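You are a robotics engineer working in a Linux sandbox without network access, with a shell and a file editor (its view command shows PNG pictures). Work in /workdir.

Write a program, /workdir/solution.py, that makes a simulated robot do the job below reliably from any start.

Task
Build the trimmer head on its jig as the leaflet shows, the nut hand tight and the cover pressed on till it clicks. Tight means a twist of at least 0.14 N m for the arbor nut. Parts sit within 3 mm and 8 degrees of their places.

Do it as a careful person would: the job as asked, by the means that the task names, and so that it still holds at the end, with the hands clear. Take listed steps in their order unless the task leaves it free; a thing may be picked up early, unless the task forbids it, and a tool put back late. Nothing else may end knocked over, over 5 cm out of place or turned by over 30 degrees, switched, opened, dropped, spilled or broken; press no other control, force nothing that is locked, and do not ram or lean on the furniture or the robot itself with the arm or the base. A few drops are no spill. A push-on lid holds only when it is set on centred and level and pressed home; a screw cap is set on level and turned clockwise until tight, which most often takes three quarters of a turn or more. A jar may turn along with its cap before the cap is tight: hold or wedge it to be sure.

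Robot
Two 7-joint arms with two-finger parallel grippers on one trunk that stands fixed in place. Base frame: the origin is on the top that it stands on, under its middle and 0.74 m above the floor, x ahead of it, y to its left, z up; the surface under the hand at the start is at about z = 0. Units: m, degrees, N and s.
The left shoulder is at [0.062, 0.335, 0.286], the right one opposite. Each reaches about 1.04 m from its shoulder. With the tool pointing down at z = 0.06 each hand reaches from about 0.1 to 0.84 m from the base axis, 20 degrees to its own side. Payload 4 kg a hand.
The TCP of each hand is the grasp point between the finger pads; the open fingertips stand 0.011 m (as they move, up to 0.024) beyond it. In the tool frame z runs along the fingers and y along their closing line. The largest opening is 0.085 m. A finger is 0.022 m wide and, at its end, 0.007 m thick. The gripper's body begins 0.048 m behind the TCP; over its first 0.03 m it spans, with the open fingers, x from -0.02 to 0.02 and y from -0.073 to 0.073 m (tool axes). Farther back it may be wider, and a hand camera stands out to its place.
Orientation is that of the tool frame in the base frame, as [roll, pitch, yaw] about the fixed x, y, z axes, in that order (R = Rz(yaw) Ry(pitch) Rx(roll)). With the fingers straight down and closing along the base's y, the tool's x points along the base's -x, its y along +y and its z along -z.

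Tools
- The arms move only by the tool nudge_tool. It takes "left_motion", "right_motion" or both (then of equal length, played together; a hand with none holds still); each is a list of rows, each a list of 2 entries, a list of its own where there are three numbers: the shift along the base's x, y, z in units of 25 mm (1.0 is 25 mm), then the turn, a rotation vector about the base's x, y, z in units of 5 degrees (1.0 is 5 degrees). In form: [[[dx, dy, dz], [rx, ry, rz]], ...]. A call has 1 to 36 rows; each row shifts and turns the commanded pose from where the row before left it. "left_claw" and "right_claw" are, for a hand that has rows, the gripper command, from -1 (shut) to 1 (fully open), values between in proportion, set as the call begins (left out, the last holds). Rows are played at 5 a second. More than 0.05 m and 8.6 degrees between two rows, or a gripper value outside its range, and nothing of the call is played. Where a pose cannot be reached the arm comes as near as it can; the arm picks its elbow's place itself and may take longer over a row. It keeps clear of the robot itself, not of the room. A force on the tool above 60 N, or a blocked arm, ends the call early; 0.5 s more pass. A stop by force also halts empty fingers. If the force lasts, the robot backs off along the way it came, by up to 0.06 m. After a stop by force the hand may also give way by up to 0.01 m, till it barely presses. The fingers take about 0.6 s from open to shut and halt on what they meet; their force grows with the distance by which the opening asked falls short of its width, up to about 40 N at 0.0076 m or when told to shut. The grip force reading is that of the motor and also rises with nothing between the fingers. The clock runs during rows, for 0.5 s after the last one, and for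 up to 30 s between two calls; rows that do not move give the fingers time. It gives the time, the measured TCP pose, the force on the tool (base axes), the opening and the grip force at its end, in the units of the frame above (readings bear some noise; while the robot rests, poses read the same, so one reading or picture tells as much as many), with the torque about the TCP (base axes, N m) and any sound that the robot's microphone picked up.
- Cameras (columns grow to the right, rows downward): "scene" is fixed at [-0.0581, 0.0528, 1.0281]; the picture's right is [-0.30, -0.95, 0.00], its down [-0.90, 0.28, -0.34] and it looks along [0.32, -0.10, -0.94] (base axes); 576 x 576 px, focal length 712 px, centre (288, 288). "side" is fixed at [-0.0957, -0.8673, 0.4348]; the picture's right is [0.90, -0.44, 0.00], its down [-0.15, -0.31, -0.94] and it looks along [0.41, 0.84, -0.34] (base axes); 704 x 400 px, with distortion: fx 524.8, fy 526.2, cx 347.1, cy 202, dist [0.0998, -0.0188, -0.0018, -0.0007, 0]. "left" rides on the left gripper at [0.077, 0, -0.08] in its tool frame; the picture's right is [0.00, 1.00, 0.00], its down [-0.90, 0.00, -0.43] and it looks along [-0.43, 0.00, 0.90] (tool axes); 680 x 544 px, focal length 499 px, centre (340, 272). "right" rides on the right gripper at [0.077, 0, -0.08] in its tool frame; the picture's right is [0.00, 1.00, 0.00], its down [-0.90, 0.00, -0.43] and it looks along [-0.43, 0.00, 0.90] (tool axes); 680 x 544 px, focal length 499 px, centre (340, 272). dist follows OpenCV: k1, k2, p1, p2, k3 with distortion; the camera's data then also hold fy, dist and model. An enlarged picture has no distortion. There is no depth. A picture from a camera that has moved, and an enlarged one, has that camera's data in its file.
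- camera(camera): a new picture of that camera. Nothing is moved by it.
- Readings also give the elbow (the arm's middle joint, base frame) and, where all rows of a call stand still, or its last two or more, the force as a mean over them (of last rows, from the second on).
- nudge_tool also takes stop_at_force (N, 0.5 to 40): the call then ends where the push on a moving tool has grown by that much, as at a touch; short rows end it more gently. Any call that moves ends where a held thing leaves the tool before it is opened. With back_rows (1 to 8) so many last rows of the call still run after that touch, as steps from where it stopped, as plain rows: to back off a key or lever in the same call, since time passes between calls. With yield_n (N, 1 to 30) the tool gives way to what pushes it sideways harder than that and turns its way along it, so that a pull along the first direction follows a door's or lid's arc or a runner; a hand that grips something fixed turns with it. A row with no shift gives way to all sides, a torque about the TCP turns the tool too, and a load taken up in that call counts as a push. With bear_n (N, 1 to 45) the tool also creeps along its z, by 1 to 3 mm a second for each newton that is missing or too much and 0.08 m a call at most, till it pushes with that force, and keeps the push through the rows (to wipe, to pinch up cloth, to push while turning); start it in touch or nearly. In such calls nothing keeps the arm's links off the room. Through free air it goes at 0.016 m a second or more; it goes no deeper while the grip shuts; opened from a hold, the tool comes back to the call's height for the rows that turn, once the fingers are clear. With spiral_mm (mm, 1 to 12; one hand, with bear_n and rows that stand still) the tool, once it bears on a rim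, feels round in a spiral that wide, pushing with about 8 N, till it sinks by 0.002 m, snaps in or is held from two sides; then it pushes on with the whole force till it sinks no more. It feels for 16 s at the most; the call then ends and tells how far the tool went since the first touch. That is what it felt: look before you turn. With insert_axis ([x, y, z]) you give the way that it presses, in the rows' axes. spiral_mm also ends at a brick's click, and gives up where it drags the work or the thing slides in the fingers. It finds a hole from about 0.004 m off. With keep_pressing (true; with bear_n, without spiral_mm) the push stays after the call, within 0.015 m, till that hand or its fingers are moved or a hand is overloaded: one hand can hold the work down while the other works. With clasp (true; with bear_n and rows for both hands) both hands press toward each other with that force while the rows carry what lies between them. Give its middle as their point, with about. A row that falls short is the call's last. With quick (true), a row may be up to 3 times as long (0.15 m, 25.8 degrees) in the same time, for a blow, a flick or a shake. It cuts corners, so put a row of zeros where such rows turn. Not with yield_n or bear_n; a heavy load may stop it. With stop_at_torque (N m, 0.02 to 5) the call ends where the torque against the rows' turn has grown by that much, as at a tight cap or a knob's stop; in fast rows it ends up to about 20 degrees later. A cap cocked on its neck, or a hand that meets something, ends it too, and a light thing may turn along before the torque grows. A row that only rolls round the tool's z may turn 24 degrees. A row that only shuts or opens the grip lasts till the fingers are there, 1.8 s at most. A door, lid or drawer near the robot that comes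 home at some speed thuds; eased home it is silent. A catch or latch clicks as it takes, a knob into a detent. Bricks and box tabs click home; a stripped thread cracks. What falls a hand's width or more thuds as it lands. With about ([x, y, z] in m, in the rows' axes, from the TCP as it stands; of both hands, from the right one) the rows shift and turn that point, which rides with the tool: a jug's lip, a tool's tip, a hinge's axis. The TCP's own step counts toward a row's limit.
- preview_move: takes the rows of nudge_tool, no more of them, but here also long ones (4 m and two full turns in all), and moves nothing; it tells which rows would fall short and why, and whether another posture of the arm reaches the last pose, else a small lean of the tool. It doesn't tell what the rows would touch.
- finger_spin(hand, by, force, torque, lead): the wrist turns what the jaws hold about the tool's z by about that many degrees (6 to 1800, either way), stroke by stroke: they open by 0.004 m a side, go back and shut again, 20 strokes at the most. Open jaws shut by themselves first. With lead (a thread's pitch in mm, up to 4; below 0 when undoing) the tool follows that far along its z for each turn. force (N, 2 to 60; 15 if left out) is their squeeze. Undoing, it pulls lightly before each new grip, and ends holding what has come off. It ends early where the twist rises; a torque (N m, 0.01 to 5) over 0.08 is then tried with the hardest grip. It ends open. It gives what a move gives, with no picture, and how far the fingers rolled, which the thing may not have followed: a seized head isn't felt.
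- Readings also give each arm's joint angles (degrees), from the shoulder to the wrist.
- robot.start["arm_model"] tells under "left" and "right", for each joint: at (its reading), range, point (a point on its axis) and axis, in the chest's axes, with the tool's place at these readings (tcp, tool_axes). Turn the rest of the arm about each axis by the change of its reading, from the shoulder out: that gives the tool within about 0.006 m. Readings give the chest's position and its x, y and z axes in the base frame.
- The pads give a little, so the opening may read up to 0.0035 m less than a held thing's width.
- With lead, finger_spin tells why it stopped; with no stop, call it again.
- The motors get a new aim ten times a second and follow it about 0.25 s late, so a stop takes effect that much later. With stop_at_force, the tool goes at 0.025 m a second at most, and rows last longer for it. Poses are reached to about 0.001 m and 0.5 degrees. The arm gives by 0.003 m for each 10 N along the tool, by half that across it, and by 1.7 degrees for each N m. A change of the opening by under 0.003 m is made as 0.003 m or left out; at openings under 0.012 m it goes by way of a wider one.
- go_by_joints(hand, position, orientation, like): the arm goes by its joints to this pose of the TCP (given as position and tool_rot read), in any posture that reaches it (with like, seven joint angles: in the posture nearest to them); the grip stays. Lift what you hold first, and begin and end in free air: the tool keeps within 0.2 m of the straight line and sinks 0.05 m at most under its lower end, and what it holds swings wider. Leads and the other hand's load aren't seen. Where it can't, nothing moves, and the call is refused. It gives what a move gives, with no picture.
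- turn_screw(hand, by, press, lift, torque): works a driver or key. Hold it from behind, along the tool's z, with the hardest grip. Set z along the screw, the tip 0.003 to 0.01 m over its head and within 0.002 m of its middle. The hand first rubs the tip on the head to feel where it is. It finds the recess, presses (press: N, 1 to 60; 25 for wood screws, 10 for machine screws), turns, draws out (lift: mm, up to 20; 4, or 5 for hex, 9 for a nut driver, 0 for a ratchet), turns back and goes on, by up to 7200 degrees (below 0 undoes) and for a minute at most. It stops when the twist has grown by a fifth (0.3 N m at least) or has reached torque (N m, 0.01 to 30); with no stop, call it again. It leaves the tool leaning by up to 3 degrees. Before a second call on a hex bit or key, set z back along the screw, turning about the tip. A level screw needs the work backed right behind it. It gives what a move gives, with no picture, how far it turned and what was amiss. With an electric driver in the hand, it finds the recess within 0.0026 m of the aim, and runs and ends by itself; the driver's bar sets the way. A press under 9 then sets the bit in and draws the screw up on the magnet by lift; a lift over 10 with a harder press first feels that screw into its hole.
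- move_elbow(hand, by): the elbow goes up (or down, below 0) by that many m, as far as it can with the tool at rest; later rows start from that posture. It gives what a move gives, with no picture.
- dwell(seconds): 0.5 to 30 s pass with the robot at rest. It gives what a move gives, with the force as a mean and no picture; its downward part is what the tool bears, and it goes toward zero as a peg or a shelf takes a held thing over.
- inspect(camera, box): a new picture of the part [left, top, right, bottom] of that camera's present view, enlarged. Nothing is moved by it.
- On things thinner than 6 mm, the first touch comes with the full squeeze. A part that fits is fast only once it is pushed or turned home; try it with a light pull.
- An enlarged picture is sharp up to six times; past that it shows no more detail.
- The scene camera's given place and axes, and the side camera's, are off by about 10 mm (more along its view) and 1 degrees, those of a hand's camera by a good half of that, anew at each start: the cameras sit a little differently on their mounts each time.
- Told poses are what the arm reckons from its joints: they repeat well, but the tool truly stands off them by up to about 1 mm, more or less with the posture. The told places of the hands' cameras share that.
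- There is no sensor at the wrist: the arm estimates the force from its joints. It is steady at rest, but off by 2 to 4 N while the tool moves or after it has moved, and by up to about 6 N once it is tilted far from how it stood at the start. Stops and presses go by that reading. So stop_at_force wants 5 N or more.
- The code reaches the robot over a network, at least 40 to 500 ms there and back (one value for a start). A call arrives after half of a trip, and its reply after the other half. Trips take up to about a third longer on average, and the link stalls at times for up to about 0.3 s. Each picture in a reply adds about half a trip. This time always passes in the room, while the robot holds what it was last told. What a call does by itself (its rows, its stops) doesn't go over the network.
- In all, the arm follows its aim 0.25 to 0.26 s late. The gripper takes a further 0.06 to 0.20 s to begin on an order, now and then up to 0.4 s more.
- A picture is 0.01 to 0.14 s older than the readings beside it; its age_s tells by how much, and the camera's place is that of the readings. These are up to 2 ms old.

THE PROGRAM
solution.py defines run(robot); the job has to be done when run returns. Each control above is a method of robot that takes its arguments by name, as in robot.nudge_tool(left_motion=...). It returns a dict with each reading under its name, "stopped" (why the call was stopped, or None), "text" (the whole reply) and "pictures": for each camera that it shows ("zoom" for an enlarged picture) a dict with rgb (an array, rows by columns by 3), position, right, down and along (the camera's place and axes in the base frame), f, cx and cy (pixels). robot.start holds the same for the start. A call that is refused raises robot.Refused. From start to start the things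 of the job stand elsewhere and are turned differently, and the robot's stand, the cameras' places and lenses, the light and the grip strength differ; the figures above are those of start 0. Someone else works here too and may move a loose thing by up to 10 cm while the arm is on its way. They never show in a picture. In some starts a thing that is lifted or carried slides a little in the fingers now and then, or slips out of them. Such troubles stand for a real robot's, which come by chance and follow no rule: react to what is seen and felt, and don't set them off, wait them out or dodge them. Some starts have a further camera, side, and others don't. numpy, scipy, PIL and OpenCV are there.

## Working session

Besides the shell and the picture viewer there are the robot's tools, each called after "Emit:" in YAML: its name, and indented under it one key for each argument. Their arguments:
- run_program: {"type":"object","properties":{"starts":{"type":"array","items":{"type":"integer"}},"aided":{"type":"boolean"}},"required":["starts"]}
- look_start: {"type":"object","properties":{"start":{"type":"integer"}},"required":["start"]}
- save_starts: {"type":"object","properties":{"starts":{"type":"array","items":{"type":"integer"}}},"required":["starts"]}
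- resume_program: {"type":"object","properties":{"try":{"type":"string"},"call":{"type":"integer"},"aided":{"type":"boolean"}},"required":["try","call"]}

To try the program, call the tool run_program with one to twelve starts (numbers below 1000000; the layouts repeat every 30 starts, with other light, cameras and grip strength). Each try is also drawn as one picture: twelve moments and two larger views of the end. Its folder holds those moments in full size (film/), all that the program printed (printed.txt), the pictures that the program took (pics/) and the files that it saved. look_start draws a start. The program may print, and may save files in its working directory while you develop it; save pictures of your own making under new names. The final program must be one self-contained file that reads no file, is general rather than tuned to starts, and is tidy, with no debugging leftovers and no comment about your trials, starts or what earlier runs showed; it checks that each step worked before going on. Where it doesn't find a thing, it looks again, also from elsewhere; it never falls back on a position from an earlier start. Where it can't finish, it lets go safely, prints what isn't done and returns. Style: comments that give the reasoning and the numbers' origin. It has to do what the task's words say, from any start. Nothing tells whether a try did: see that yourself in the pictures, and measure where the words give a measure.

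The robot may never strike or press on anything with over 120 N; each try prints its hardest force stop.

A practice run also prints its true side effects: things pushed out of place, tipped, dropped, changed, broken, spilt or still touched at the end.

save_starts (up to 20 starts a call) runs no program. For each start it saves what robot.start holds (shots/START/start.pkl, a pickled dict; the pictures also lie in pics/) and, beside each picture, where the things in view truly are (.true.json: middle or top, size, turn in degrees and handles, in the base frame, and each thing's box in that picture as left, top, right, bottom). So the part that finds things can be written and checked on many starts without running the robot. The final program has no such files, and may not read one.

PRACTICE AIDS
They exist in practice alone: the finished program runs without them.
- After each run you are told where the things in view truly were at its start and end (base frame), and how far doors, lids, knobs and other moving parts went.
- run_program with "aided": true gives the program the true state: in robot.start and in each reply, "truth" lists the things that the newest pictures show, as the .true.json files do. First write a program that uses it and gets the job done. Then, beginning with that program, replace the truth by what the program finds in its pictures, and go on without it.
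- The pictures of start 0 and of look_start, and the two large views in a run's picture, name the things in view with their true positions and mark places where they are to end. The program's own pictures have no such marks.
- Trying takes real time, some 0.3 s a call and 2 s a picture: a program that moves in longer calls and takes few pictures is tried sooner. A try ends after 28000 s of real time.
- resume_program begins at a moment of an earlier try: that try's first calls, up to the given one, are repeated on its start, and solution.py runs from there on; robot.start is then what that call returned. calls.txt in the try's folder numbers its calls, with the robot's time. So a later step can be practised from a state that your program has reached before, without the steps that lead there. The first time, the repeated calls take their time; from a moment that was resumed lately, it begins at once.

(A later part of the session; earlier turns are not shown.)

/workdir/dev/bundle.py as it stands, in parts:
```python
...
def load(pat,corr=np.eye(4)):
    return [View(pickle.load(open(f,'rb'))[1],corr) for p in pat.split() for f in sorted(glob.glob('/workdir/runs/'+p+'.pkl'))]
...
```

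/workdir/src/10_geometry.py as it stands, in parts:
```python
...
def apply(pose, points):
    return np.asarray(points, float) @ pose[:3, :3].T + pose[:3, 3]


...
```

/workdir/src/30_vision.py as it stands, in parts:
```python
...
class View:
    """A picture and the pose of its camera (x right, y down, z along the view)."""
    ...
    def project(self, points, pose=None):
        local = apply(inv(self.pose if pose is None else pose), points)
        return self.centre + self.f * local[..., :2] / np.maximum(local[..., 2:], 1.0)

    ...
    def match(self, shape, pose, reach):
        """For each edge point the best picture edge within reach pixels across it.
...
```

View /workdir/pics/a.png

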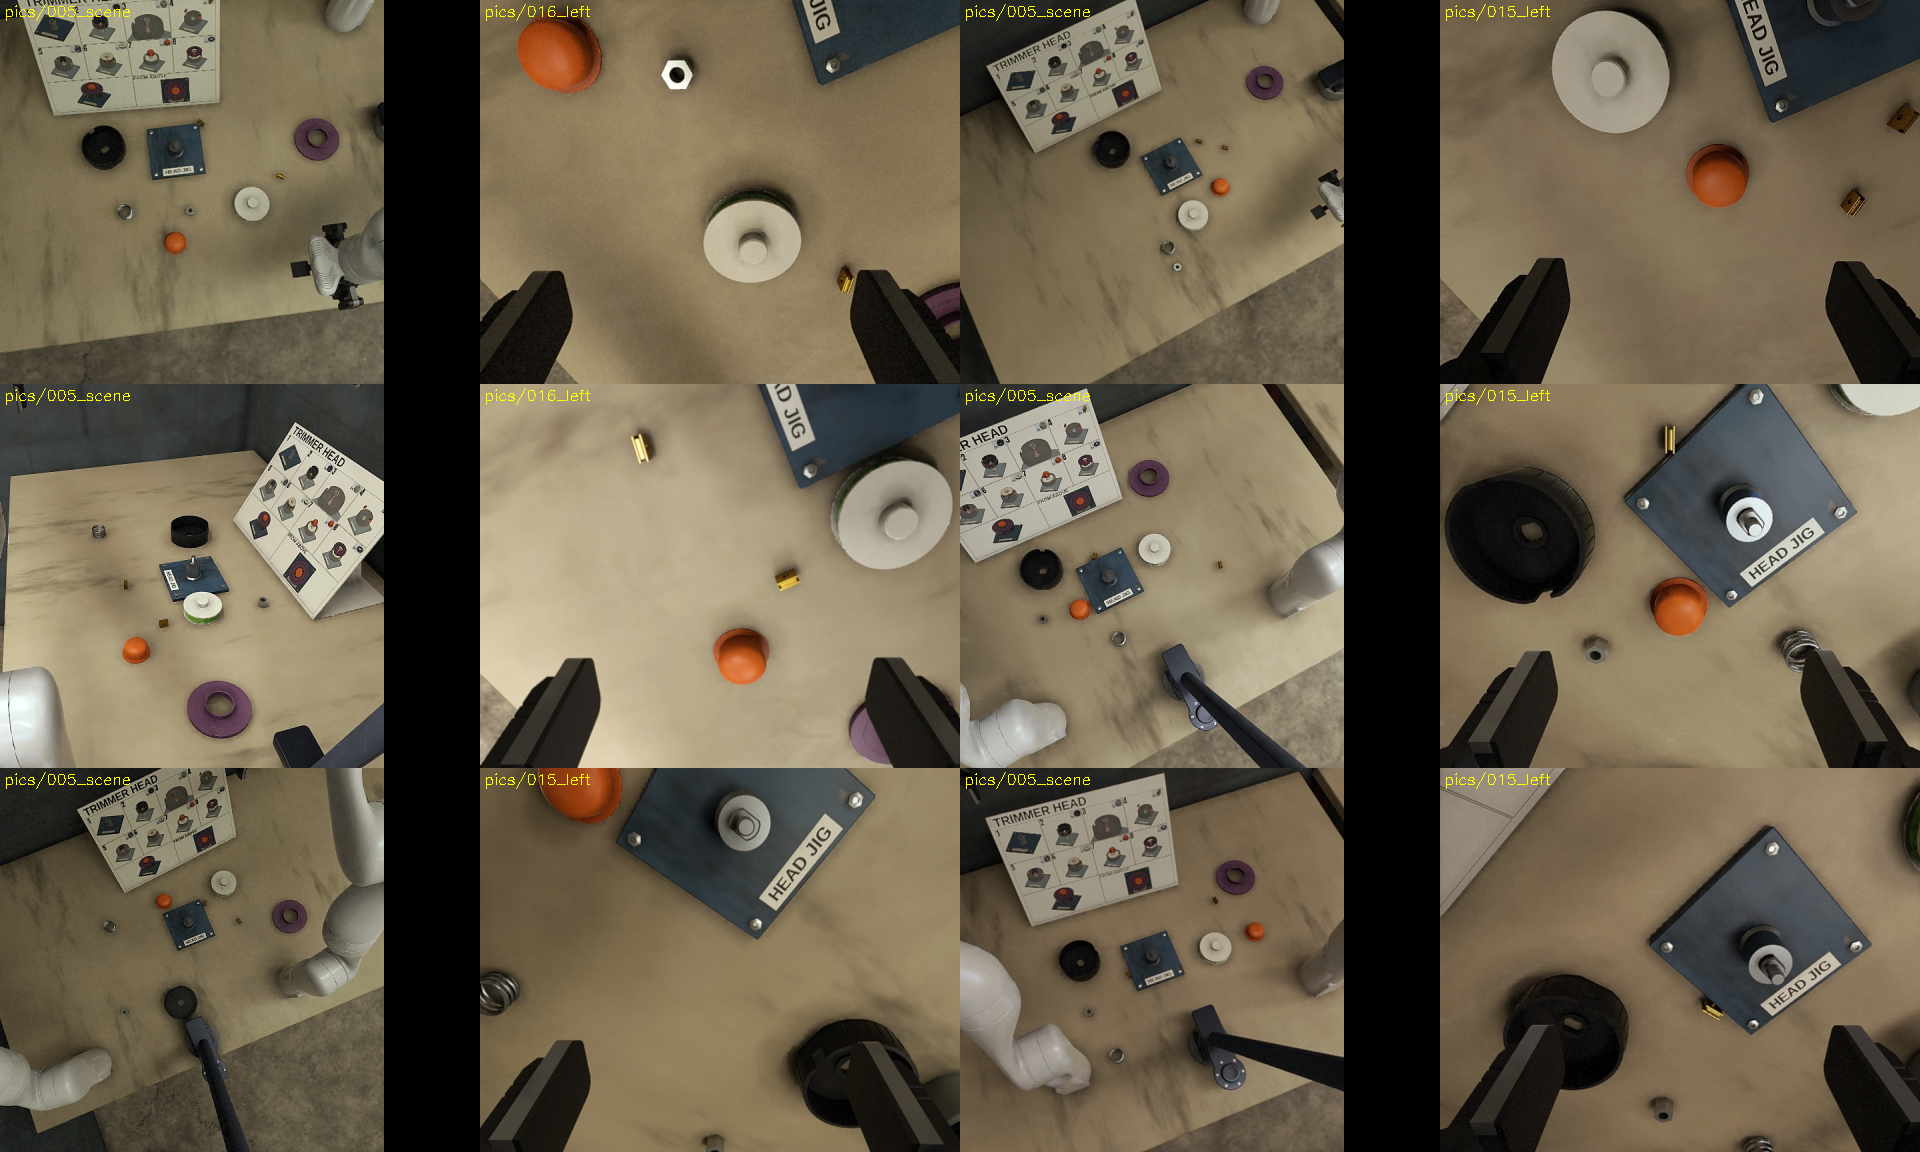

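```bash
cd /workdir && cat > dev/lib.py <<'E'
import pickle,glob,sys,json,time,os
for f in sorted(glob.glob('/workdir/src/*.py')): exec(compile(open(f).read(),f,'exec'))
np.set_printoptions(precision=2,suppress=True,linewidth=200)
TRUTH={int(k):v for k,v in json.load(open('/workdir/truth30.json')).items()}
def bright(v): return (255*(v.rgb[:,:,::-1]/255.)**.65).astype(np.uint8).copy()
def draw(v,items,name=None):
    im=bright(v)
    for sh,pose in items:
        P,N,Q,d=v.match(sh,pose,3); px=v.project(apply(pose,P))
        for p,dd in zip(px,d): cv2.circle(im,tuple(int(round(a*16)) for a in p),18,(0,255,0) if dd<1.5 else (0,0,255),-1,cv2.LINE_AA,4)
    if name: cv2.imwrite(f'/workdir/pics/{name}.png',im)
    return im
E
cat > dev/t1.py <<'E'
exec(open('/workdir/dev/lib.py').read())
from collections import defaultdict
S=defaultdict(list)
for s in range(30):
    d=pickle.load(open(f'shots/{s}/start.pkl','rb')); v=View(d['pictures']['scene'])
    l=np.log(cv2.GaussianBlur(v.rgb,(0,0),.8).astype(np.float32)+8); F=np.dstack([l.mean(2),l[...,0]-l[...,1],l[...,1]-l[...,2]])
    t=np.median(F[200:400,150:450].reshape(-1,3),0); S['table'].append(t); F-=t
    for th in json.load(open(f'shots/{s}/pics/000_scene.true.json'))['things']:
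        x0,y0,x1,y1=th['box']; w=(x1-x0)//6;h=(y1-y0)//6
        S[th['name']].append(np.median(F[y0+h:y1-h,x0+w:x1-w].reshape(-1,3),0))
    m=(F[...,1]<-.35)&(F[...,2]<-.3); m=cv2.erode(m.astype(np.uint8),np.ones((5,5)))>0; S['blue'].append(np.median(F[150:430,150:430][m[150:430,150:430]],0))
    for h in ('left','right'):
        l=np.log(d['pictures'][h]['rgb'].astype(np.float32)+8); F=np.dstack([l.mean(2),l[...,0]-l[...,1],l[...,1]-l[...,2]]); S['htable'].append(np.median(F[:150].reshape(-1,3),0))
for k,v in S.items(): print(k,len(v),*np.nanpercentile(v,[0,10,50,90,100],axis=0))
E
python3 dev/t1.py
```

```text
Traceback (most recent call last):
  File "/workdir/dev/t1.py", line 9, in <module>
    x0,y0,x1,y1=th['box']; w=(x1-x0)//6;h=(y1-y0)//6
                ~~^^^^^^^
KeyError: 'box'
```

```bash
cd /workdir && ls && ls src dev runs && cat src/00_head.py src/10_geometry.py src/20_shapes.py
```

```text
dev
pics
runs
shots
solution.py
src
start0
truth30.json
dev:
b3.py
base0.py
base1.py
bundle.py
bundle2.py
cal0.pkl
cal1.pkl
e1.py
e2.py
e3.py
e4.py
e5.py
e6.py
e7.py
lib.py
mont.py
shapes_fit.py
t1.py
tri.py

runs:
003_start0
004_start0
005_start0
006_start0
007_start0
008_start0
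009_start1
009_start19
009_start21
009_start26
009_start3
009_start8

src:
00_head.py
10_geometry.py
20_shapes.py
30_vision.py
50_arm.py
import itertools

import cv2
import numpy as np
from numpy.linalg import inv, norm
from scipy.spatial.transform import Rotation


# ---------------------------------------------------------------------------
# Geometry. Lengths are in mm and angles in degrees throughout; a pose is a
# 4 x 4 matrix.
# ---------------------------------------------------------------------------

def frame(origin=(0, 0, 0), axes=None):
    pose = np.eye(4)
    pose[:3, 3] = origin
    if axes is not None:
        pose[:3, :3] = axes
    return pose


def turn(vector):
    return Rotation.from_rotvec(vector, degrees=True).as_matrix()


def turn_between(a, b):
    """The rotation vector, in the outer axes, that turns pose a into pose b."""
    return Rotation.from_matrix(b[:3, :3] @ a[:3, :3].T).as_rotvec(degrees=True)


def upright(x, y, z=0.0, yaw=0.0):
    return frame((x, y, z), turn([0, 0, yaw]))


def apply(pose, points):
    return np.asarray(points, float) @ pose[:3, :3].T + pose[:3, 3]


def shifted(pose, by):
    return frame(pose[:3, 3] + by, pose[:3, :3])


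def raised(pose, by):
    return shifted(pose, [0, 0, by])


def varied(pose, change, pivot=(0, 0, 0)):
    """The pose shifted by change[:3] and turned by change[3:] about its own point pivot."""
    axes = turn(change[3:]) @ pose[:3, :3]
    return frame(apply(pose, pivot) + change[:3] - axes @ np.asarray(pivot, float), axes)


def yaw_of(pose):
    return np.degrees(np.arctan2(pose[1, 0], pose[0, 0]))


def tilt_of(pose):
    return np.degrees(np.arccos(np.clip(pose[2, 2], -1, 1)))


def bearing(vector):
    return np.degrees(np.arctan2(vector[1], vector[0]))


def toward(angle):
    return np.array([np.cos(np.radians(angle)), np.sin(np.radians(angle)), 0.0])


def wrap(angle, period=360.0):
    return (angle + period / 2) % period - period / 2


def unit(vectors):
    return vectors / np.maximum(norm(vectors, axis=-1, keepdims=True), 1e-9)


def apart(a, b):
    """Distance of two poses as seen from above."""
    return norm(a[:2, 3] - b[:2, 3])


# ---------------------------------------------------------------------------
# Shapes. The sizes are triangulated from hand camera pictures of the parts.
# Each frame has its origin in the middle of the foot and z up, and lies as
# the jig's frame once the part is fitted: the label at -x, the slots at +-y.
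# ---------------------------------------------------------------------------

SIDES = (1, -1)
SKIN = 0.1      # solids are this much thinner than their edges, so as not to hide them


def line(a, b, count):
    a, b = np.array(a, float), np.array(b, float)
    share = (np.arange(count)[:, None] + 0.5) / count
    return a + share * (b - a), np.tile(unit(b - a), (count, 1))


def arc(radius, z, count, start=0.0, end=360.0):
    angle = np.radians(start + (np.arange(count) + 0.5) / count * (end - start))
    cos, sin, zero = np.cos(angle), np.sin(angle), np.zeros(count)
    return (np.column_stack([radius * cos, radius * sin, zero + z]),
            np.column_stack([-sin, cos, zero]))


def loop(corners, count):
    return [line(a, b, count) for a, b in zip(corners, np.roll(corners, -1, 0))]


def rectangle(x0, x1, half_width, z):
    return [(x0, -half_width, z), (x1, -half_width, z), (x1, half_width, z), (x0, half_width, z)]


class Shape:
    """Edges to look for, and a solid(x, y, z, r) that tells which of them are hidden.

    contour(eye) adds the outlines of smooth surfaces, which depend on the viewpoint;
    slack is how closely (mm) the edges follow the real ones.
    """

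    def __init__(self, radius, height, edges, solid, contour=None, slack=0.2):
        self.radius, self.height, self.slack = radius, height, slack
        self.edges, self.solid, self.contour = edges, solid, contour
        self.middle = np.array([0, 0, height / 2])

    def hides(self, points, eye):
        rays = unit(eye - points)
        size = np.hypot(self.radius, self.height / 2)
        first = np.maximum(np.sum((self.middle - points) * rays, axis=1) - size, 0.6)
        steps = first[:, None] + np.arange(0, 2 * size, np.clip(size / 40, 0.6, 1.5))
        x, y, z = (points.T[..., None] + rays.T[..., None] * steps).astype(np.float32)
        return self.solid(x, y, z, np.sqrt(x * x + y * y)).any(1)

    def edges_from(self, eye):
        edges = self.edges + (self.contour(eye) if self.contour else [])
        points, tangents = (np.vstack(column) for column in zip(*edges))
        shown = ~self.hides(points, eye)
        return points[shown], tangents[shown]


def between(value, low, high):
    return (value > low + SKIN) & (value < high - SKIN)


def turned_contour(profile):
    """Outline of a turned surface given by rows of radius, z and the normal's elevation."""
    r, z, elevation = np.array(profile, float).T
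    nr, nz = np.cos(np.radians(elevation)), np.sin(np.radians(elevation))

    def contour(eye):
        cos = (nr * r + nz * (z - eye[2])) / (nr * max(np.hypot(*eye[:2]), 1e-3))
        grazed = np.abs(cos) < 1
        edges = []
        for side in SIDES:
            angle = np.arctan2(eye[1], eye[0]) + side * np.arccos(np.clip(cos, -1, 1))
            points = np.column_stack([r * np.cos(angle), r * np.sin(angle), z])[grazed]
            normals = np.column_stack([nr * np.cos(angle), nr * np.sin(angle), nz])[grazed]
            spaced = np.unique(np.round(points / 2.5), axis=0, return_index=True)[1]
            edges.append((points[spaced], unit(np.cross(normals, eye - points))[spaced]))
        return edges
    return contour


def jig_shape():
    edges = loop(rectangle(-65, 65, 65, 10), 20) + loop(rectangle(-61.7, -44.5, 37.15, 10.4), 12)
    edges += [arc(16, 45, 60), arc(4, 67, 24), arc(19, 13, 24)]     # post, stud's tip, collar
    edges += [line((-4, side * y, z), (4, side * y, z), 6)
              for side in SIDES for y, z in ((6, 53), (7, 45))]     # the key's flats

    def solid(x, y, z, r):
        return ((r < 16 - SKIN) & between(z, 0, 45) | (r < 5) & between(z, 0, 66)
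                | (r < 9) & between(y, -7, 7) & between(z, 0, 50))
    return Shape(20, 67, edges, solid, turned_contour([(16, z, 0) for z in range(20, 42, 3)]))


def housing_shape():
    edges = [arc(13.9, 8, 30), arc(13.9, 4, 20)]                    # hub
    for radius, flat in ((51.8, 49.5), (48.15, 46.5)):              # the wall, outside and inside
        half = np.degrees(np.arcsin(flat / radius))
        end = np.sqrt(radius ** 2 - flat ** 2)
        edges += [arc(radius, 36, 40, middle - half, middle + half) for middle in (0, 180)]
        for side, y in itertools.product(SIDES, (flat, -flat)):     # flats and slots
            edges += [line((side * 7, y, 36), (side * end, y, 36), 3),
                      line((side * 7, y, 36), (side * 7, y, 20), 5),
                      line((0, y, 20), (side * 7, y, 20), 3)]
    edges += [line((a * 7, b * 46.5, 36), (a * 7, b * 49.5, 36), 4) for a in SIDES for b in SIDES]
    edges += [line((-5, side * 7.5, 8), (5, side * 7.5, 8), 6) for side in SIDES]
    for middle in (0, 180):                                         # keyed hole and foot
        edges += [arc(10, 8, 8, middle - 45, middle + 45),
                  arc(51.8, 0, 16, middle - 70, middle + 70)]

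    def solid(x, y, z, r):
        wall = ((r > 48.15 + SKIN) | (abs(y) > 46.5 + SKIN)) & ((abs(x) > 7.1) | (z < 19.9))
        return ((r < 51.8 - SKIN) & between(y, -49.5, 49.5) & between(z, 0, 36)
                & (wall | (r < 13.9 - SKIN) & (z < 8 - SKIN) | (z < 4 - SKIN)))
    return Shape(52, 36, edges, solid)


def nut_shape():
    corners = np.array([9.5 / np.cos(np.pi / 6) * toward(a) for a in range(0, 360, 60)])
    top = corners + [0, 0, 16]
    edges = loop(top, 8) + loop(corners, 5) + [arc(5.5, 16, 30), arc(5.5, 0, 16)]
    edges += [line(a, b, 6) for a, b in zip(corners, top)]

    def solid(x, y, z, r):
        across = np.maximum(abs(y), abs(y) / 2 + abs(x) * np.cos(np.pi / 6))
        return (across < 9.5 - SKIN / 2) & (r > 5.5 + SKIN) & between(z, 0, 16)
    return Shape(11, 16, edges, solid)


def eyelet_shape():
    """Two flanges of 18 x 16 x 1.55 on a core 13.3 wide; the rims are slightly rounded."""
    edges = []
    for a in SIDES:
        for z in (0.15, 15.85):
            edges += [line((-9, a * y, z), (9, a * y, z), 10) for y in (2, 3.55)]
            edges += [line((a * 6.65, -2, z), (a * 6.65, 2, z), 5)]
            edges += [line((a * 9, b * 2.2, z), (a * 9, b * 3.35, z), 3) for b in SIDES]
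        edges += [line((a * 9, b * y, 0), (a * 9, b * y, 16), 9) for b in SIDES for y in (2, 3.55)]
        points, tangents = arc(2.6, a * 3.55, 12)
        edges.append((points[:, [0, 2, 1]] + [0, 0, 8], tangents[:, [0, 2, 1]]))

    def solid(x, y, z, _):
        return (between(x, -9, 9) & (abs(y) < 3.52) & between(z, 0.15, 15.85)
                & (between(x, -6.65, 6.65) | (abs(y) > 2.03)))
    return Shape(9.7, 16, edges, solid)


def spring_shape():
    """4.5 turns of 2.6 mm wire at a pitch of 6.3, closed at both ends."""
    def rise(turns):
        return np.clip(11.85 + 6.3 * (turns - 2.25), 1.3, 22.4)

    turns = np.linspace(0, 4.5, 180)
    wire = np.column_stack([15.7 * np.cos(2 * np.pi * turns), 15.7 * np.sin(2 * np.pi * turns),
                            rise(turns)])
    tangents = unit(np.gradient(wire, axis=0))

    def contour(eye):
        aside = 1.25 * unit(np.cross(tangents, eye - wire))
        return [(wire + side * aside, tangents) for side in SIDES]

    def solid(x, y, z, r):
        inside = abs(r - 15.7) < 1.2
        phase = np.arctan2(y[inside], x[inside]) / (2 * np.pi) % 1
        gap = np.min([abs(z[inside] - rise(phase + n)) for n in range(5)], axis=0)
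        inside[inside] = np.hypot(r[inside] - 15.7, gap) < 1.2
        return inside
    return Shape(17, 24, [], solid, contour, slack=0.35)


def spool_shape():
    edges = [arc(41.2, 23, 90), arc(41.2, 19.5, 40), arc(41.2, 0.5, 40),    # flanges
             arc(12.6, 23, 16), arc(12.6, 34, 24)]                          # boss

    def solid(x, y, z, r):
        return (r < 41.2 - SKIN) & between(z, 0.5, 23) | (r < 12.6 - SKIN) & between(z, 1, 34)
    return Shape(41.2, 35, edges, solid, slack=0.35)


def knob_shape():
    corner, centre = 7.0, 19.5      # the crown's rounding and the height of its centre
    profile = [(22.3 - corner + corner * np.cos(np.radians(a)),
                centre + corner * np.sin(np.radians(a)), a) for a in np.arange(0, 75, 0.1)]
    profile += [(22.3, z, 0) for z in range(5, 19, 3)]

    def solid(x, y, z, r):
        crown = np.hypot(np.maximum(r - 22.3 + corner, 0), np.maximum(z - centre, 0))
        return (r < 27.3 - SKIN) & between(z, 0, 3) | (crown < corner - 0.3) & (z > 1)
    return Shape(27.3, 28, [arc(27.3, 3, 60), arc(27.3, 0, 40), arc(22.3, 3, 30)], solid,
                 turned_contour(profile), slack=0.35)


def cover_shape():
    edges = [arc(55.6, 7.8, 90), arc(55.6, 0.4, 50),                        # skirt
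             arc(25.8, 19.2, 50), arc(23, 19.2, 50), arc(23, 6, 30)]        # collar

    def solid(x, y, z, r):
        return (between(r, 23, 55.6) & between(z, 6, 7.8) | between(r, 52, 55.6)
                & between(z, 0.4, 7) | between(r, 23, 25.8) & between(z, 6, 19.2))
    return Shape(55.6, 19.2, edges, solid, slack=0.35)


def on_leaflet(across, up):
    """A point of the leaflet, an A3 board that leans back from its lower edge along +x."""
    return up * np.cos(np.radians(60)), across, 4 + up * np.sin(np.radians(60))


LEAFLET_CORNERS = [on_leaflet(-210, 0), on_leaflet(210, 0),
                   on_leaflet(210, 300), on_leaflet(-210, 300)]
LEAFLET = Shape(1, 0, loop(LEAFLET_CORNERS, 50), lambda x, y, z, r: r < 0, slack=2.5)
JIG = jig_shape()


def finger_tip(opening):
    """How far the fingertips stand beyond the TCP. They swing on 57 mm links, which
    gives the stated 11 mm when open and 24 mm when shut."""
    return np.sqrt(57.15 ** 2 - (opening / 2 - 5.5) ** 2) - 32.8


def fingers_shape(opening):
    """The fingers in the tool's frame, as something that hides edges."""
    tip = finger_tip(opening)

    def solid(x, y, z, _):
        out = abs(y) - opening / 2
        return (abs(x) < 11.7) & (z < tip + 0.7) & (out > -0.2) & (out < 8.5 + (tip - z) / 3)
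    return Shape(opening / 2 + 45, 0, [], solid)
```

```bash
cd /workdir && cat src/30_vision.py src/50_arm.py
```

```text
# ---------------------------------------------------------------------------
# Measuring: the edges of a shape are laid on the edges in a picture.
# ---------------------------------------------------------------------------

EDGE = 0.012    # least slope of log brightness per pixel that stands out of the grain


class View:
    """A picture and the pose of its camera (x right, y down, z along the view)."""

    def __init__(self, picture, correction=np.eye(4)):
        self.rgb = np.asarray(picture["rgb"])
        self.f = float(picture["f"])
        # The told centre counts from the picture's corner, arrays from a pixel's middle.
        self.centre = np.array([picture["cx"], picture["cy"]], float) - 0.5
        axes = np.column_stack([picture[key] for key in ("right", "down", "along")])
        self.told = frame(1000 * np.asarray(picture["position"], float),
                          Rotation.from_matrix(axes).as_matrix())
        self.pose = self.told @ correction
        self.screens = []       # (shape, pose) of things that may hide what is measured
        self._slopes = {}

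    def project(self, points, pose=None):
        local = apply(inv(self.pose if pose is None else pose), points)
        return self.centre + self.f * local[..., :2] / np.maximum(local[..., 2:], 1.0)

    def on_level(self, pixels, z):
        """Where the rays through these pixels meet the level z."""
        flat = (np.asarray(pixels, float) - self.centre) / self.f
        rays = flat @ self.pose[:3, :2].T + self.pose[:3, 2]
        return self.pose[:3, 3] + rays * (z - self.pose[2, 3]) / np.minimum(rays[..., 2:], -1e-3)

    def pixels_per_mm(self, point):
        return self.f / max(apply(inv(self.pose), point)[2], 1.0)

    def contains(self, pixels, margin=3):
        size = np.array(self.rgb.shape[1::-1])
        return np.all((pixels >= margin) & (pixels <= size - 1 - margin), axis=-1)

    def slopes(self, blur):
        """Products of the colour gradients. Logarithms make an edge on the black
        housing count like one on the white spool, in any light."""
        if blur not in self._slopes:
            image = cv2.GaussianBlur(np.log(self.rgb.astype(np.float32) + 25), (0, 0), blur)
            gx, gy = (cv2.Sobel(image, cv2.CV_32F, *order, scale=blur / 8)
                      for order in ((1, 0), (0, 1)))
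            self._slopes[blur] = np.dstack([(gx * gx - gy * gy).mean(2), 2 * (gx * gy).mean(2)])
        return self._slopes[blur]

    def strength(self, pixels, normals, blur):
        """Edge strength at pixels (n, m, 2) for edges that run across normals (n, 2)."""
        slopes = cv2.remap(self.slopes(blur), pixels.astype(np.float32), None, cv2.INTER_LINEAR)
        nx, ny = normals.astype(np.float32).T[:, :, None]
        return np.sqrt(np.maximum(slopes[..., 0] * (nx * nx - ny * ny)
                                  + slopes[..., 1] * 2 * nx * ny, 0))

    def outline(self, shape, pose, margin=3):
        """The shape's edge points in sight: in its own frame, as pixels, and their normals."""
        eye = self.pose[:3, 3]
        points, tangents = shape.edges_from(apply(inv(pose), eye))
        world = apply(pose, points)
        pixels = self.project(world)
        along = self.project(apply(pose, points + 0.1 * tangents)) - pixels
        keep = self.contains(pixels, margin)
        keep &= norm(along, axis=1) > 0.02 * self.pixels_per_mm(pose[:3, 3])    # not end-on
        for screen, place in self.screens:
            back = inv(place)
            keep[keep] = ~screen.hides(apply(back, world[keep]), apply(back, eye))
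        return points[keep], pixels[keep], unit(along[keep][:, ::-1] * [1, -1])

    def match(self, shape, pose, reach):
        """For each edge point the best picture edge within reach pixels across it.
        Gives the points, their normals, the edges' pixels and their distance (inf: none)."""
        points, pixels, normals = self.outline(shape, pose)
        if not len(points):
            return points, normals, pixels, np.zeros(0)
        steps = np.arange(-np.ceil(reach) - 1, np.ceil(reach) + 1.1, 0.5)
        power = self.strength(pixels[:, None] + steps[:, None] * normals[:, None], normals, 1.0)
        before, here, after = power[:, :-4], power[:, 2:-2], power[:, 4:]
        peak = (here >= power[:, 1:-3]) & (here >= power[:, 3:-1]) & (here > EDGE)
        merit = peak * here / (here + 2 * EDGE) * np.exp(-(steps[2:-2] / reach) ** 2)
        best = np.arange(len(points)), merit.argmax(1)
        bend = np.maximum(2 * here[best] - before[best] - after[best], 1e-6)
        offset = steps[2:-2][best[1]] + np.clip((after[best] - before[best]) / bend / 2, -0.6, 0.6)
        return (points, normals, pixels + offset[:, None] * normals,
                np.where(merit[best] > 0, np.abs(offset), np.inf))

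    def support(self, shape, pose):
        """The share of the shape's edges in sight that the picture bears out."""
        slack = max(1.0, shape.slack * self.pixels_per_mm(pose[:3, 3]))
        distance = self.match(shape, pose, 1.5 * slack)[3]
        return np.sum(distance < slack) / max(len(distance), 40)


def adjust(arrange, spread, reach):
    """Robust least squares over edge distances.

    arrange(x) lists (view, camera pose, shape, shape's pose) for the unknowns x, whose
    expected sizes are spread (0 holds one fixed). Edges are first sought within reach mm.
    """
    spread = np.asarray(spread, float)
    free = np.flatnonzero(spread)
    x = np.zeros(len(spread))
    for share in (1, 1, 0.6, 0.6, 0.35, 0.2, 0.1, 0.1):
        pairs = []
        for view, camera, shape, pose in arrange(x):
            view.pose = camera
            window = max(2.0, max(reach * share, shape.slack) * view.pixels_per_mm(pose[:3, 3]))
            points, normals, targets, distance = view.match(shape, pose, window)
            found = np.isfinite(distance)
            pairs.append((points[found], normals[found] / window, targets[found]))

        def misses(values):
            return np.concatenate([
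                np.sum((view.project(apply(pose, points), camera) - targets) * normals, axis=1)
                for (view, camera, _, pose), (points, normals, targets)
                in zip(arrange(values), pairs)])

        miss = misses(x)
        slope = np.column_stack([(misses(x + 1e-3 * np.eye(len(x))[i]) - miss) / 1e-3
                                 for i in free])
        step = np.zeros(len(free))
        for scale in (1.0, 0.5, 0.3, 0.3):
            weighted = slope.T / (1 + ((miss + slope @ step) / scale) ** 2) ** 2
            step = -np.linalg.solve(weighted @ slope + np.diag(spread[free] ** -2),
                                    weighted @ miss + x[free] / spread[free] ** 2)
        x[free] += step
    return x


def refine(views, shape, pose, spread, reach):
    """The pose that fits the views best near this one, and its support."""
    x = adjust(lambda x: [(view, view.pose, shape, varied(pose, x, shape.middle))
                          for view in views], spread, reach)
    pose = varied(pose, x, shape.middle)
    return pose, np.mean([view.support(shape, pose) for view in views])


def sweep(view, shape, poses, span, step, axes=((1, 0, 0), (0, 1, 0)), keep=3):
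    """Slide each of the poses over a grid of +-span mm along two axes; gives the best few."""
    line = np.arange(-round(span / step), round(span / step) + 1) * step
    grid = np.stack(np.meshgrid(line, line), -1).reshape(-1, 2).astype(np.float32)
    axes = np.asarray(axes, float)
    blur = max(1.0, round(1.2 * step * view.pixels_per_mm(poses[0][:3, 3])) / 2)
    found = []
    for pose in poses:
        points, pixels, normals = view.outline(shape, pose, margin=-200)
        if len(points) < 20:
            continue
        world = apply(pose, points)
        drift = np.stack([view.project(world + axis) - pixels for axis in axes], 1)
        power = view.strength(pixels[:, None].astype(np.float32)
                              + grid @ drift.astype(np.float32), normals, blur)
        score = (power / (power + 3 * EDGE)).mean(0).reshape(len(line), -1)
        peaks = np.flatnonzero(score >= cv2.dilate(score, np.ones((5, 5))))
        for i in peaks[np.argsort(-score.flat[peaks])[:keep]]:
            found.append((score.flat[i], shifted(pose, grid[i] @ axes)))
    return [pose for _, pose in sorted(found, key=lambda item: -item[0])[:keep]]


# ---------------------------------------------------------------------------
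# One arm with its gripper and camera.
# ---------------------------------------------------------------------------

OPEN = 85.0
WRIST = 309.5                       # from the TCP back to the wrist joint (arm_model)
UPPER_ARM, FOREARM = 421.0, 314.0   # arm_model
DOWN = np.diag([1.0, -1.0, -1.0])


class Setback(Exception):
    """A step didn't work; the text says what was seen or felt."""


def tool_pose(point, heading, lean=0.0):
    """Fingers down, the camera on the side of heading; lean tips the fingers toward it."""
    return frame(point, turn([0, 0, heading]) @ turn([0, -lean, 0]) @ DOWN)


def backed(pose, by):
    return shifted(pose, -by * pose[:3, 2])


def swing_and_heading(pose):
    """A tool pose as a heading and then a swing (rotation vector) off the vertical."""
    swing = unit(np.cross([0, 0, -1.0], pose[:3, 2])) * (180 - tilt_of(pose))
    return swing, bearing(turn(-swing) @ pose[:3, 0])


def enlarge(robot, camera, whole, point, half):
    """An enlarged picture of +-half mm around a point; whole is the camera's plain view."""
    size = np.array(whole.rgb.shape[1::-1])
    # Enlarging past six times adds no detail.
    extent = size * np.clip(2 * half * whole.pixels_per_mm(point) / size.min(), 1 / 6, 1)
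    corner = np.clip(whole.project(point) - extent / 2, 0, size - extent)
    box = [int(round(value)) for value in (*corner, *(corner + extent))]
    return robot.inspect(camera=camera, box=box)["pictures"]["zoom"]


class Arm:
    def __init__(self, robot, name):
        self.robot, self.name = robot, name
        start = robot.start
        self.shoulder = 1000 * (np.array(start["chest position"])
                                + start["arm_model"][name]["point"][1])
        self.heard = []                 # sounds since this list was last emptied
        self.take(start)
        self.aim = self.pose            # the commanded pose, from which rows count
        self.whole = View(start["pictures"][name])
        self.mount = inv(self.pose) @ self.whole.told
        self.correction = np.eye(4)     # from the camera as told to the real one
        self.jig = None                 # the jig's pose as this arm reckons it

    def take(self, reply):
        def reading(key):
            return np.array(reply[f"{self.name}_{key}"], float)

        self.reply = reply
        self.pose = frame(1000 * reading("position"),
                          Rotation.from_euler("xyz", reading("tool_rot"), True).as_matrix())
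        self.opening = 1000 * reading("grip_width")
        self.force, self.torque = reading("contact_force"), reading("wrist_torque")
        self.joints, self.elbow = reading("joint angles"), 1000 * reading("elbow")
        self.heard += [str(value) for key, value in reply.items() if "sound" in key]

    def elbow_for(self, pose):
        """Where the raised elbow would be for this tool pose; None if out of reach."""
        wrist = pose[:3, 3] - WRIST * pose[:3, 2]
        span = norm(wrist - self.shoulder)
        if not 252 < span < 724:        # the elbow's range of 2 to 145 degrees, less 10 mm
            return None
        along = (wrist - self.shoulder) / span
        foot = (span ** 2 + UPPER_ARM ** 2 - FOREARM ** 2) / (2 * span)
        elbow = (self.shoulder + foot * along
                 + np.sqrt(UPPER_ARM ** 2 - foot ** 2) * unit([0, 0, 1] - along[2] * along))
        bends = unit(wrist - elbow) @ pose[:3, 2] > np.cos(np.radians(112))    # its range: 117
        return elbow if bends else None

    def outward(self, pose):
        """The heading at which the last joint is near the middle of its range."""
        return bearing(pose[:3, 3] - WRIST * pose[:3, 2] - self.shoulder)

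    def twist(self, pose):
        return wrap(swing_and_heading(pose)[1] - self.outward(pose))

    def route(self, poses, step=45.0, angle=8.0):
        """The way from the aim through these poses, cut into rows. The hand turns the way
        round that keeps the last joint off its ends."""
        way = [self.aim]
        for goal in poses:
            start = way[-1]
            (swing0, heading0), (swing1, _) = swing_and_heading(start), swing_and_heading(goal)
            spin = (self.twist(goal) - self.twist(start)
                    + wrap(self.outward(goal) - self.outward(start)))
            shift = goal[:3, 3] - start[:3, 3]
            count = 1 + int(max(norm(shift) / step, (abs(spin) + norm(swing1 - swing0)) / angle))
            for share in np.arange(1, count + 1) / count:
                axes = (turn(swing0 + share * (swing1 - swing0))
                        @ turn([0, 0, heading0 + share * spin]) @ DOWN)
                way.append(frame(start[:3, 3] + share * shift, axes))
        return way

    def rows(self, way):
        return {f"{self.name}_motion": [[((b[:3, 3] - a[:3, 3]) / 25).tolist(),
                                         (turn_between(a, b) / 5).tolist()]
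                                        for a, b in zip(way, way[1:])]}

    def can_follow(self, poses):
        step = 60.0
        while len(way := self.route(poses, step, step / 3)) > 37:
            step *= 1.3
        try:
            return "fall short" not in self.robot.preview_move(**self.rows(way))["text"]
        except self.robot.Refused:
            return False

    def play(self, way, **options):
        """Play a way, 36 rows a call. True if it was neither stopped nor out of reach."""
        for first in range(0, len(way) - 1, 36):
            leg = way[first:first + 37]
            self.take(self.robot.nudge_tool(**self.rows(leg), **options))
            cut_short = bool(self.reply["stopped"]) or "out of reach" in self.reply["text"]
            self.aim = self.pose if cut_short or "bear_n" in options else leg[-1]
            if cut_short:
                return False
        return True

    def move(self, *poses, step=45.0, **options):
        if not self.play(self.route(poses, step), **options):
            raise Setback(f"the {self.name} arm didn't get there: "
                          f"{self.reply['stopped'] or 'out of reach'}")

    def feel(self, pose, force, step):
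        """Go toward a pose in short rows; True if something stopped the tool on the way."""
        return not self.play(self.route([pose], step), stop_at_force=force)

    def stay(self, rows, **options):
        return self.play([self.aim] * (rows + 1), **options)

    def claw(self, opening):
        return {f"{self.name}_claw": float(np.clip(2 * opening / OPEN - 1, -1, 1))}

    def set_jaws(self, opening):
        self.stay(4, **self.claw(opening))      # up to 0.6 s to begin and 0.6 s to travel

    def picture(self, point=None, half=None):
        """The hand camera's view, or an enlargement of +-half mm around a point."""
        if point is None:
            picture = self.robot.camera(camera=self.name)["pictures"][self.name]
        else:
            self.whole.pose = self.pose @ self.mount @ self.correction
            picture = enlarge(self.robot, self.name, self.whole, point, half)
        view = View(picture, self.correction)
        view.screens = [(fingers_shape(self.opening), view.told @ inv(self.mount))]
        return view
```

```bash
cd /workdir && cat dev/lib.py dev/mont.py dev/e7.py dev/t1.py dev/bundle2.py
```

```text
import pickle,glob,sys,json,time,os
for f in sorted(glob.glob('/workdir/src/*.py')): exec(compile(open(f).read(),f,'exec'))
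np.set_printoptions(precision=2,suppress=True,linewidth=200)
TRUTH={int(k):v for k,v in json.load(open('/workdir/truth30.json')).items()}
def bright(v): return (255*(v.rgb[:,:,::-1]/255.)**.65).astype(np.uint8).copy()
def draw(v,items,name=None):
    im=bright(v)
    for sh,pose in items:
        P,N,Q,d=v.match(sh,pose,3); px=v.project(apply(pose,P))
        for p,dd in zip(px,d): cv2.circle(im,tuple(int(round(a*16)) for a in p),18,(0,255,0) if dd<1.5 else (0,0,255),-1,cv2.LINE_AA,4)
    if name: cv2.imwrite(f'/workdir/pics/{name}.png',im)
    return im
import sys,cv2,numpy as np,os
# usage: mont.py out cols width gamma files...
out,cols,w,g=sys.argv[1],int(sys.argv[2]),int(sys.argv[3]),float(sys.argv[4])
I=[]
for f in sys.argv[5:]:
    im=cv2.imread(f); h=int(w*0.8); s=min(w/im.shape[1],h/im.shape[0])
    im=cv2.resize(im,None,fx=s,fy=s,interpolation=cv2.INTER_AREA); im=(255*(im/255.)**g).astype(np.uint8)
    c=np.zeros((h,w,3),np.uint8); c[:im.shape[0],:im.shape[1]]=im[:h,:w]
    cv2.putText(c,'/'.join(f.split('/')[-2:])[:-4][-30:],(4,16),0,0.5,(0,255,255),1); I.append(c)
while len(I)%cols: I.append(np.zeros_like(I[0]))
cv2.imwrite('/workdir/pics/'+out+'.png',np.vstack([np.hstack(I[i:i+cols]) for i in range(0,len(I),cols)]))
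import pickle
def run(robot):
    arms=[Arm(robot,n) for n in ('left','right')]
    cam=View(robot.start['pictures']['scene'])
    truth=robot.start['truth']
    def park(a):
        far=tool_pose(a.shoulder*[1,1,0]+[440,0,440],0); near=tool_pose(a.shoulder*[1,1,0]+[240,0,220],0)
        p=near if apart(far,cam.pose)<400 else far
        a.move(raised(a.aim,max(0,340-a.aim[2,3])),raised(p,max(0,340-p[2,3])),p)
    for a in arms: park(a)
    out={'truth':truth,'start':{k:v for k,v in robot.start.items()},'parked':{k:v for k,v in arms[1].reply.items()}}
    out['scene']=robot.camera(camera='scene')['pictures']['scene']
    out['tiles']=[robot.inspect(camera='scene',box=[x,y,x+312,y+312])['pictures']['zoom'] for x in (0,264) for y in (0,264)]
    out['zooms']=[(t,enlarge(robot,'scene',cam,1000*np.array(t['centre']),30)) for t in truth if t['name'] in('line eyelet','arbor nut','head spring')]
    out['hand']=[]
    C=np.mean([t['centre'] for t in truth if t['name']!='leaflet'],0)*1000
    for a,dy in zip(arms,(60,-60)):
        p=tool_pose([max(C[0],330),C[1]+dy,200 if dy>0 else 300],0); p=tool_pose(p[:3,3],a.outward(p))
        try:
            a.move(raised(p,140),p); v=robot.camera(camera=a.name)['pictures'][a.name]; out['hand'].append((a.name,v,dict(a.reply)))
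        except Setback as e: print(e)
        park(a); print(a.joints)
    pickle.dump(out,open('data.pkl','wb'))
exec(open('/workdir/dev/lib.py').read())
from collections import defaultdict
S=defaultdict(list)
for s in range(30):
    d=pickle.load(open(f'shots/{s}/start.pkl','rb')); v=View(d['pictures']['scene'])
    l=np.log(cv2.GaussianBlur(v.rgb,(0,0),.8).astype(np.float32)+8); F=np.dstack([l.mean(2),l[...,0]-l[...,1],l[...,1]-l[...,2]])
    t=np.median(F[200:400,150:450].reshape(-1,3),0); S['table'].append(t); F-=t
    for th in json.load(open(f'shots/{s}/pics/000_scene.true.json'))['things']:
        x0,y0,x1,y1=th['box']; w=(x1-x0)//6;h=(y1-y0)//6
        S[th['name']].append(np.median(F[y0+h:y1-h,x0+w:x1-w].reshape(-1,3),0))
    m=(F[...,1]<-.35)&(F[...,2]<-.3); m=cv2.erode(m.astype(np.uint8),np.ones((5,5)))>0; S['blue'].append(np.median(F[150:430,150:430][m[150:430,150:430]],0))
    for h in ('left','right'):
        l=np.log(d['pictures'][h]['rgb'].astype(np.float32)+8); F=np.dstack([l.mean(2),l[...,0]-l[...,1],l[...,1]-l[...,2]]); S['htable'].append(np.median(F[:150].reshape(-1,3),0))
for k,v in S.items(): print(k,len(v),*np.nanpercentile(v,[0,10,50,90,100],axis=0))
__name__='x'; exec(open('/workdir/dev/bundle.py').read())
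C,_=pickle.load(open('/workdir/dev/cal0.pkl','rb'))
D['jig']=dict(w=65,t=10,l0=-61.7,l1=-44.5,lw=37.15,lz=10.4,R=16,Z=45,tr=4,tz=67,cr=19,cz=13,ky=6,kz=53,ky2=7.05,kz2=49.7)
sh=jig(D['jig'])
for h in C:
    V=load(f'006_start0/jig_{h}?'); c0,J0=C[h]
    x=adjust(lambda x:[(v,v.told@c0@varied(np.eye(4),x[:6]),sh,varied(J0,x[6:])) for v in V],[5,5,5,1,1,1,5,5,3,0,0,2],1.5)
    C[h]=(c0@varied(np.eye(4),x[:6]),varied(J0,x[6:]))
    c,J=C[h];print(h,c[:3,3],turn_between(np.eye(4),c),J[:3,3],yaw_of(J))
sets={'hous':('left','004_start0/hous? 006_start0/hous_?',(246,149,0,68)),'eye':('left','004_start0/eye? 006_start0/eye_?',(383,88,0,42)),
'nut':('left','006_start0/nut_?',(217,-60,0,-28)),'spool':('right','004_start0/spool? 006_start0/spool_?',(376,-212,0,0)),
'cover':('right','004_start0/cover0 006_start0/cover_?',(334,-405,0,0)),'knob':('left','008_start0/knob_?',(18,-218,0,0))}
for n,(h,pat,p0) in sets.items():
    V=load(pat,C[h][0]); p=upright(*p0); sh=globals()[n](D[n])
    p=sweep(V[0],sh,[p],2,.25)[0]
    for it in range(3):
        sh=globals()[n](D[n]); p,s=refine(V,sh,p,[2,2,1,0,0,2],1.0)
        items=[(v,refine([v],sh,p,[.05,.05,.05,0,0,0],.5)[0]) for v in V] if it else [(v,p) for v in V]
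        dims(n,items)
    print(n,p[:3,3],yaw_of(p).round(1),round(s,2),{k:round(float(v),2) for k,v in D[n].items()})
    sh=globals()[n](D[n])
    for i,v in enumerate(V): draw(v,sh,refine([v],sh,p,[1,1,.1,0,0,1],.5)[0],f'{n}{i}')
pickle.dump((C,D),open('/workdir/dev/cal1.pkl','wb'))
```

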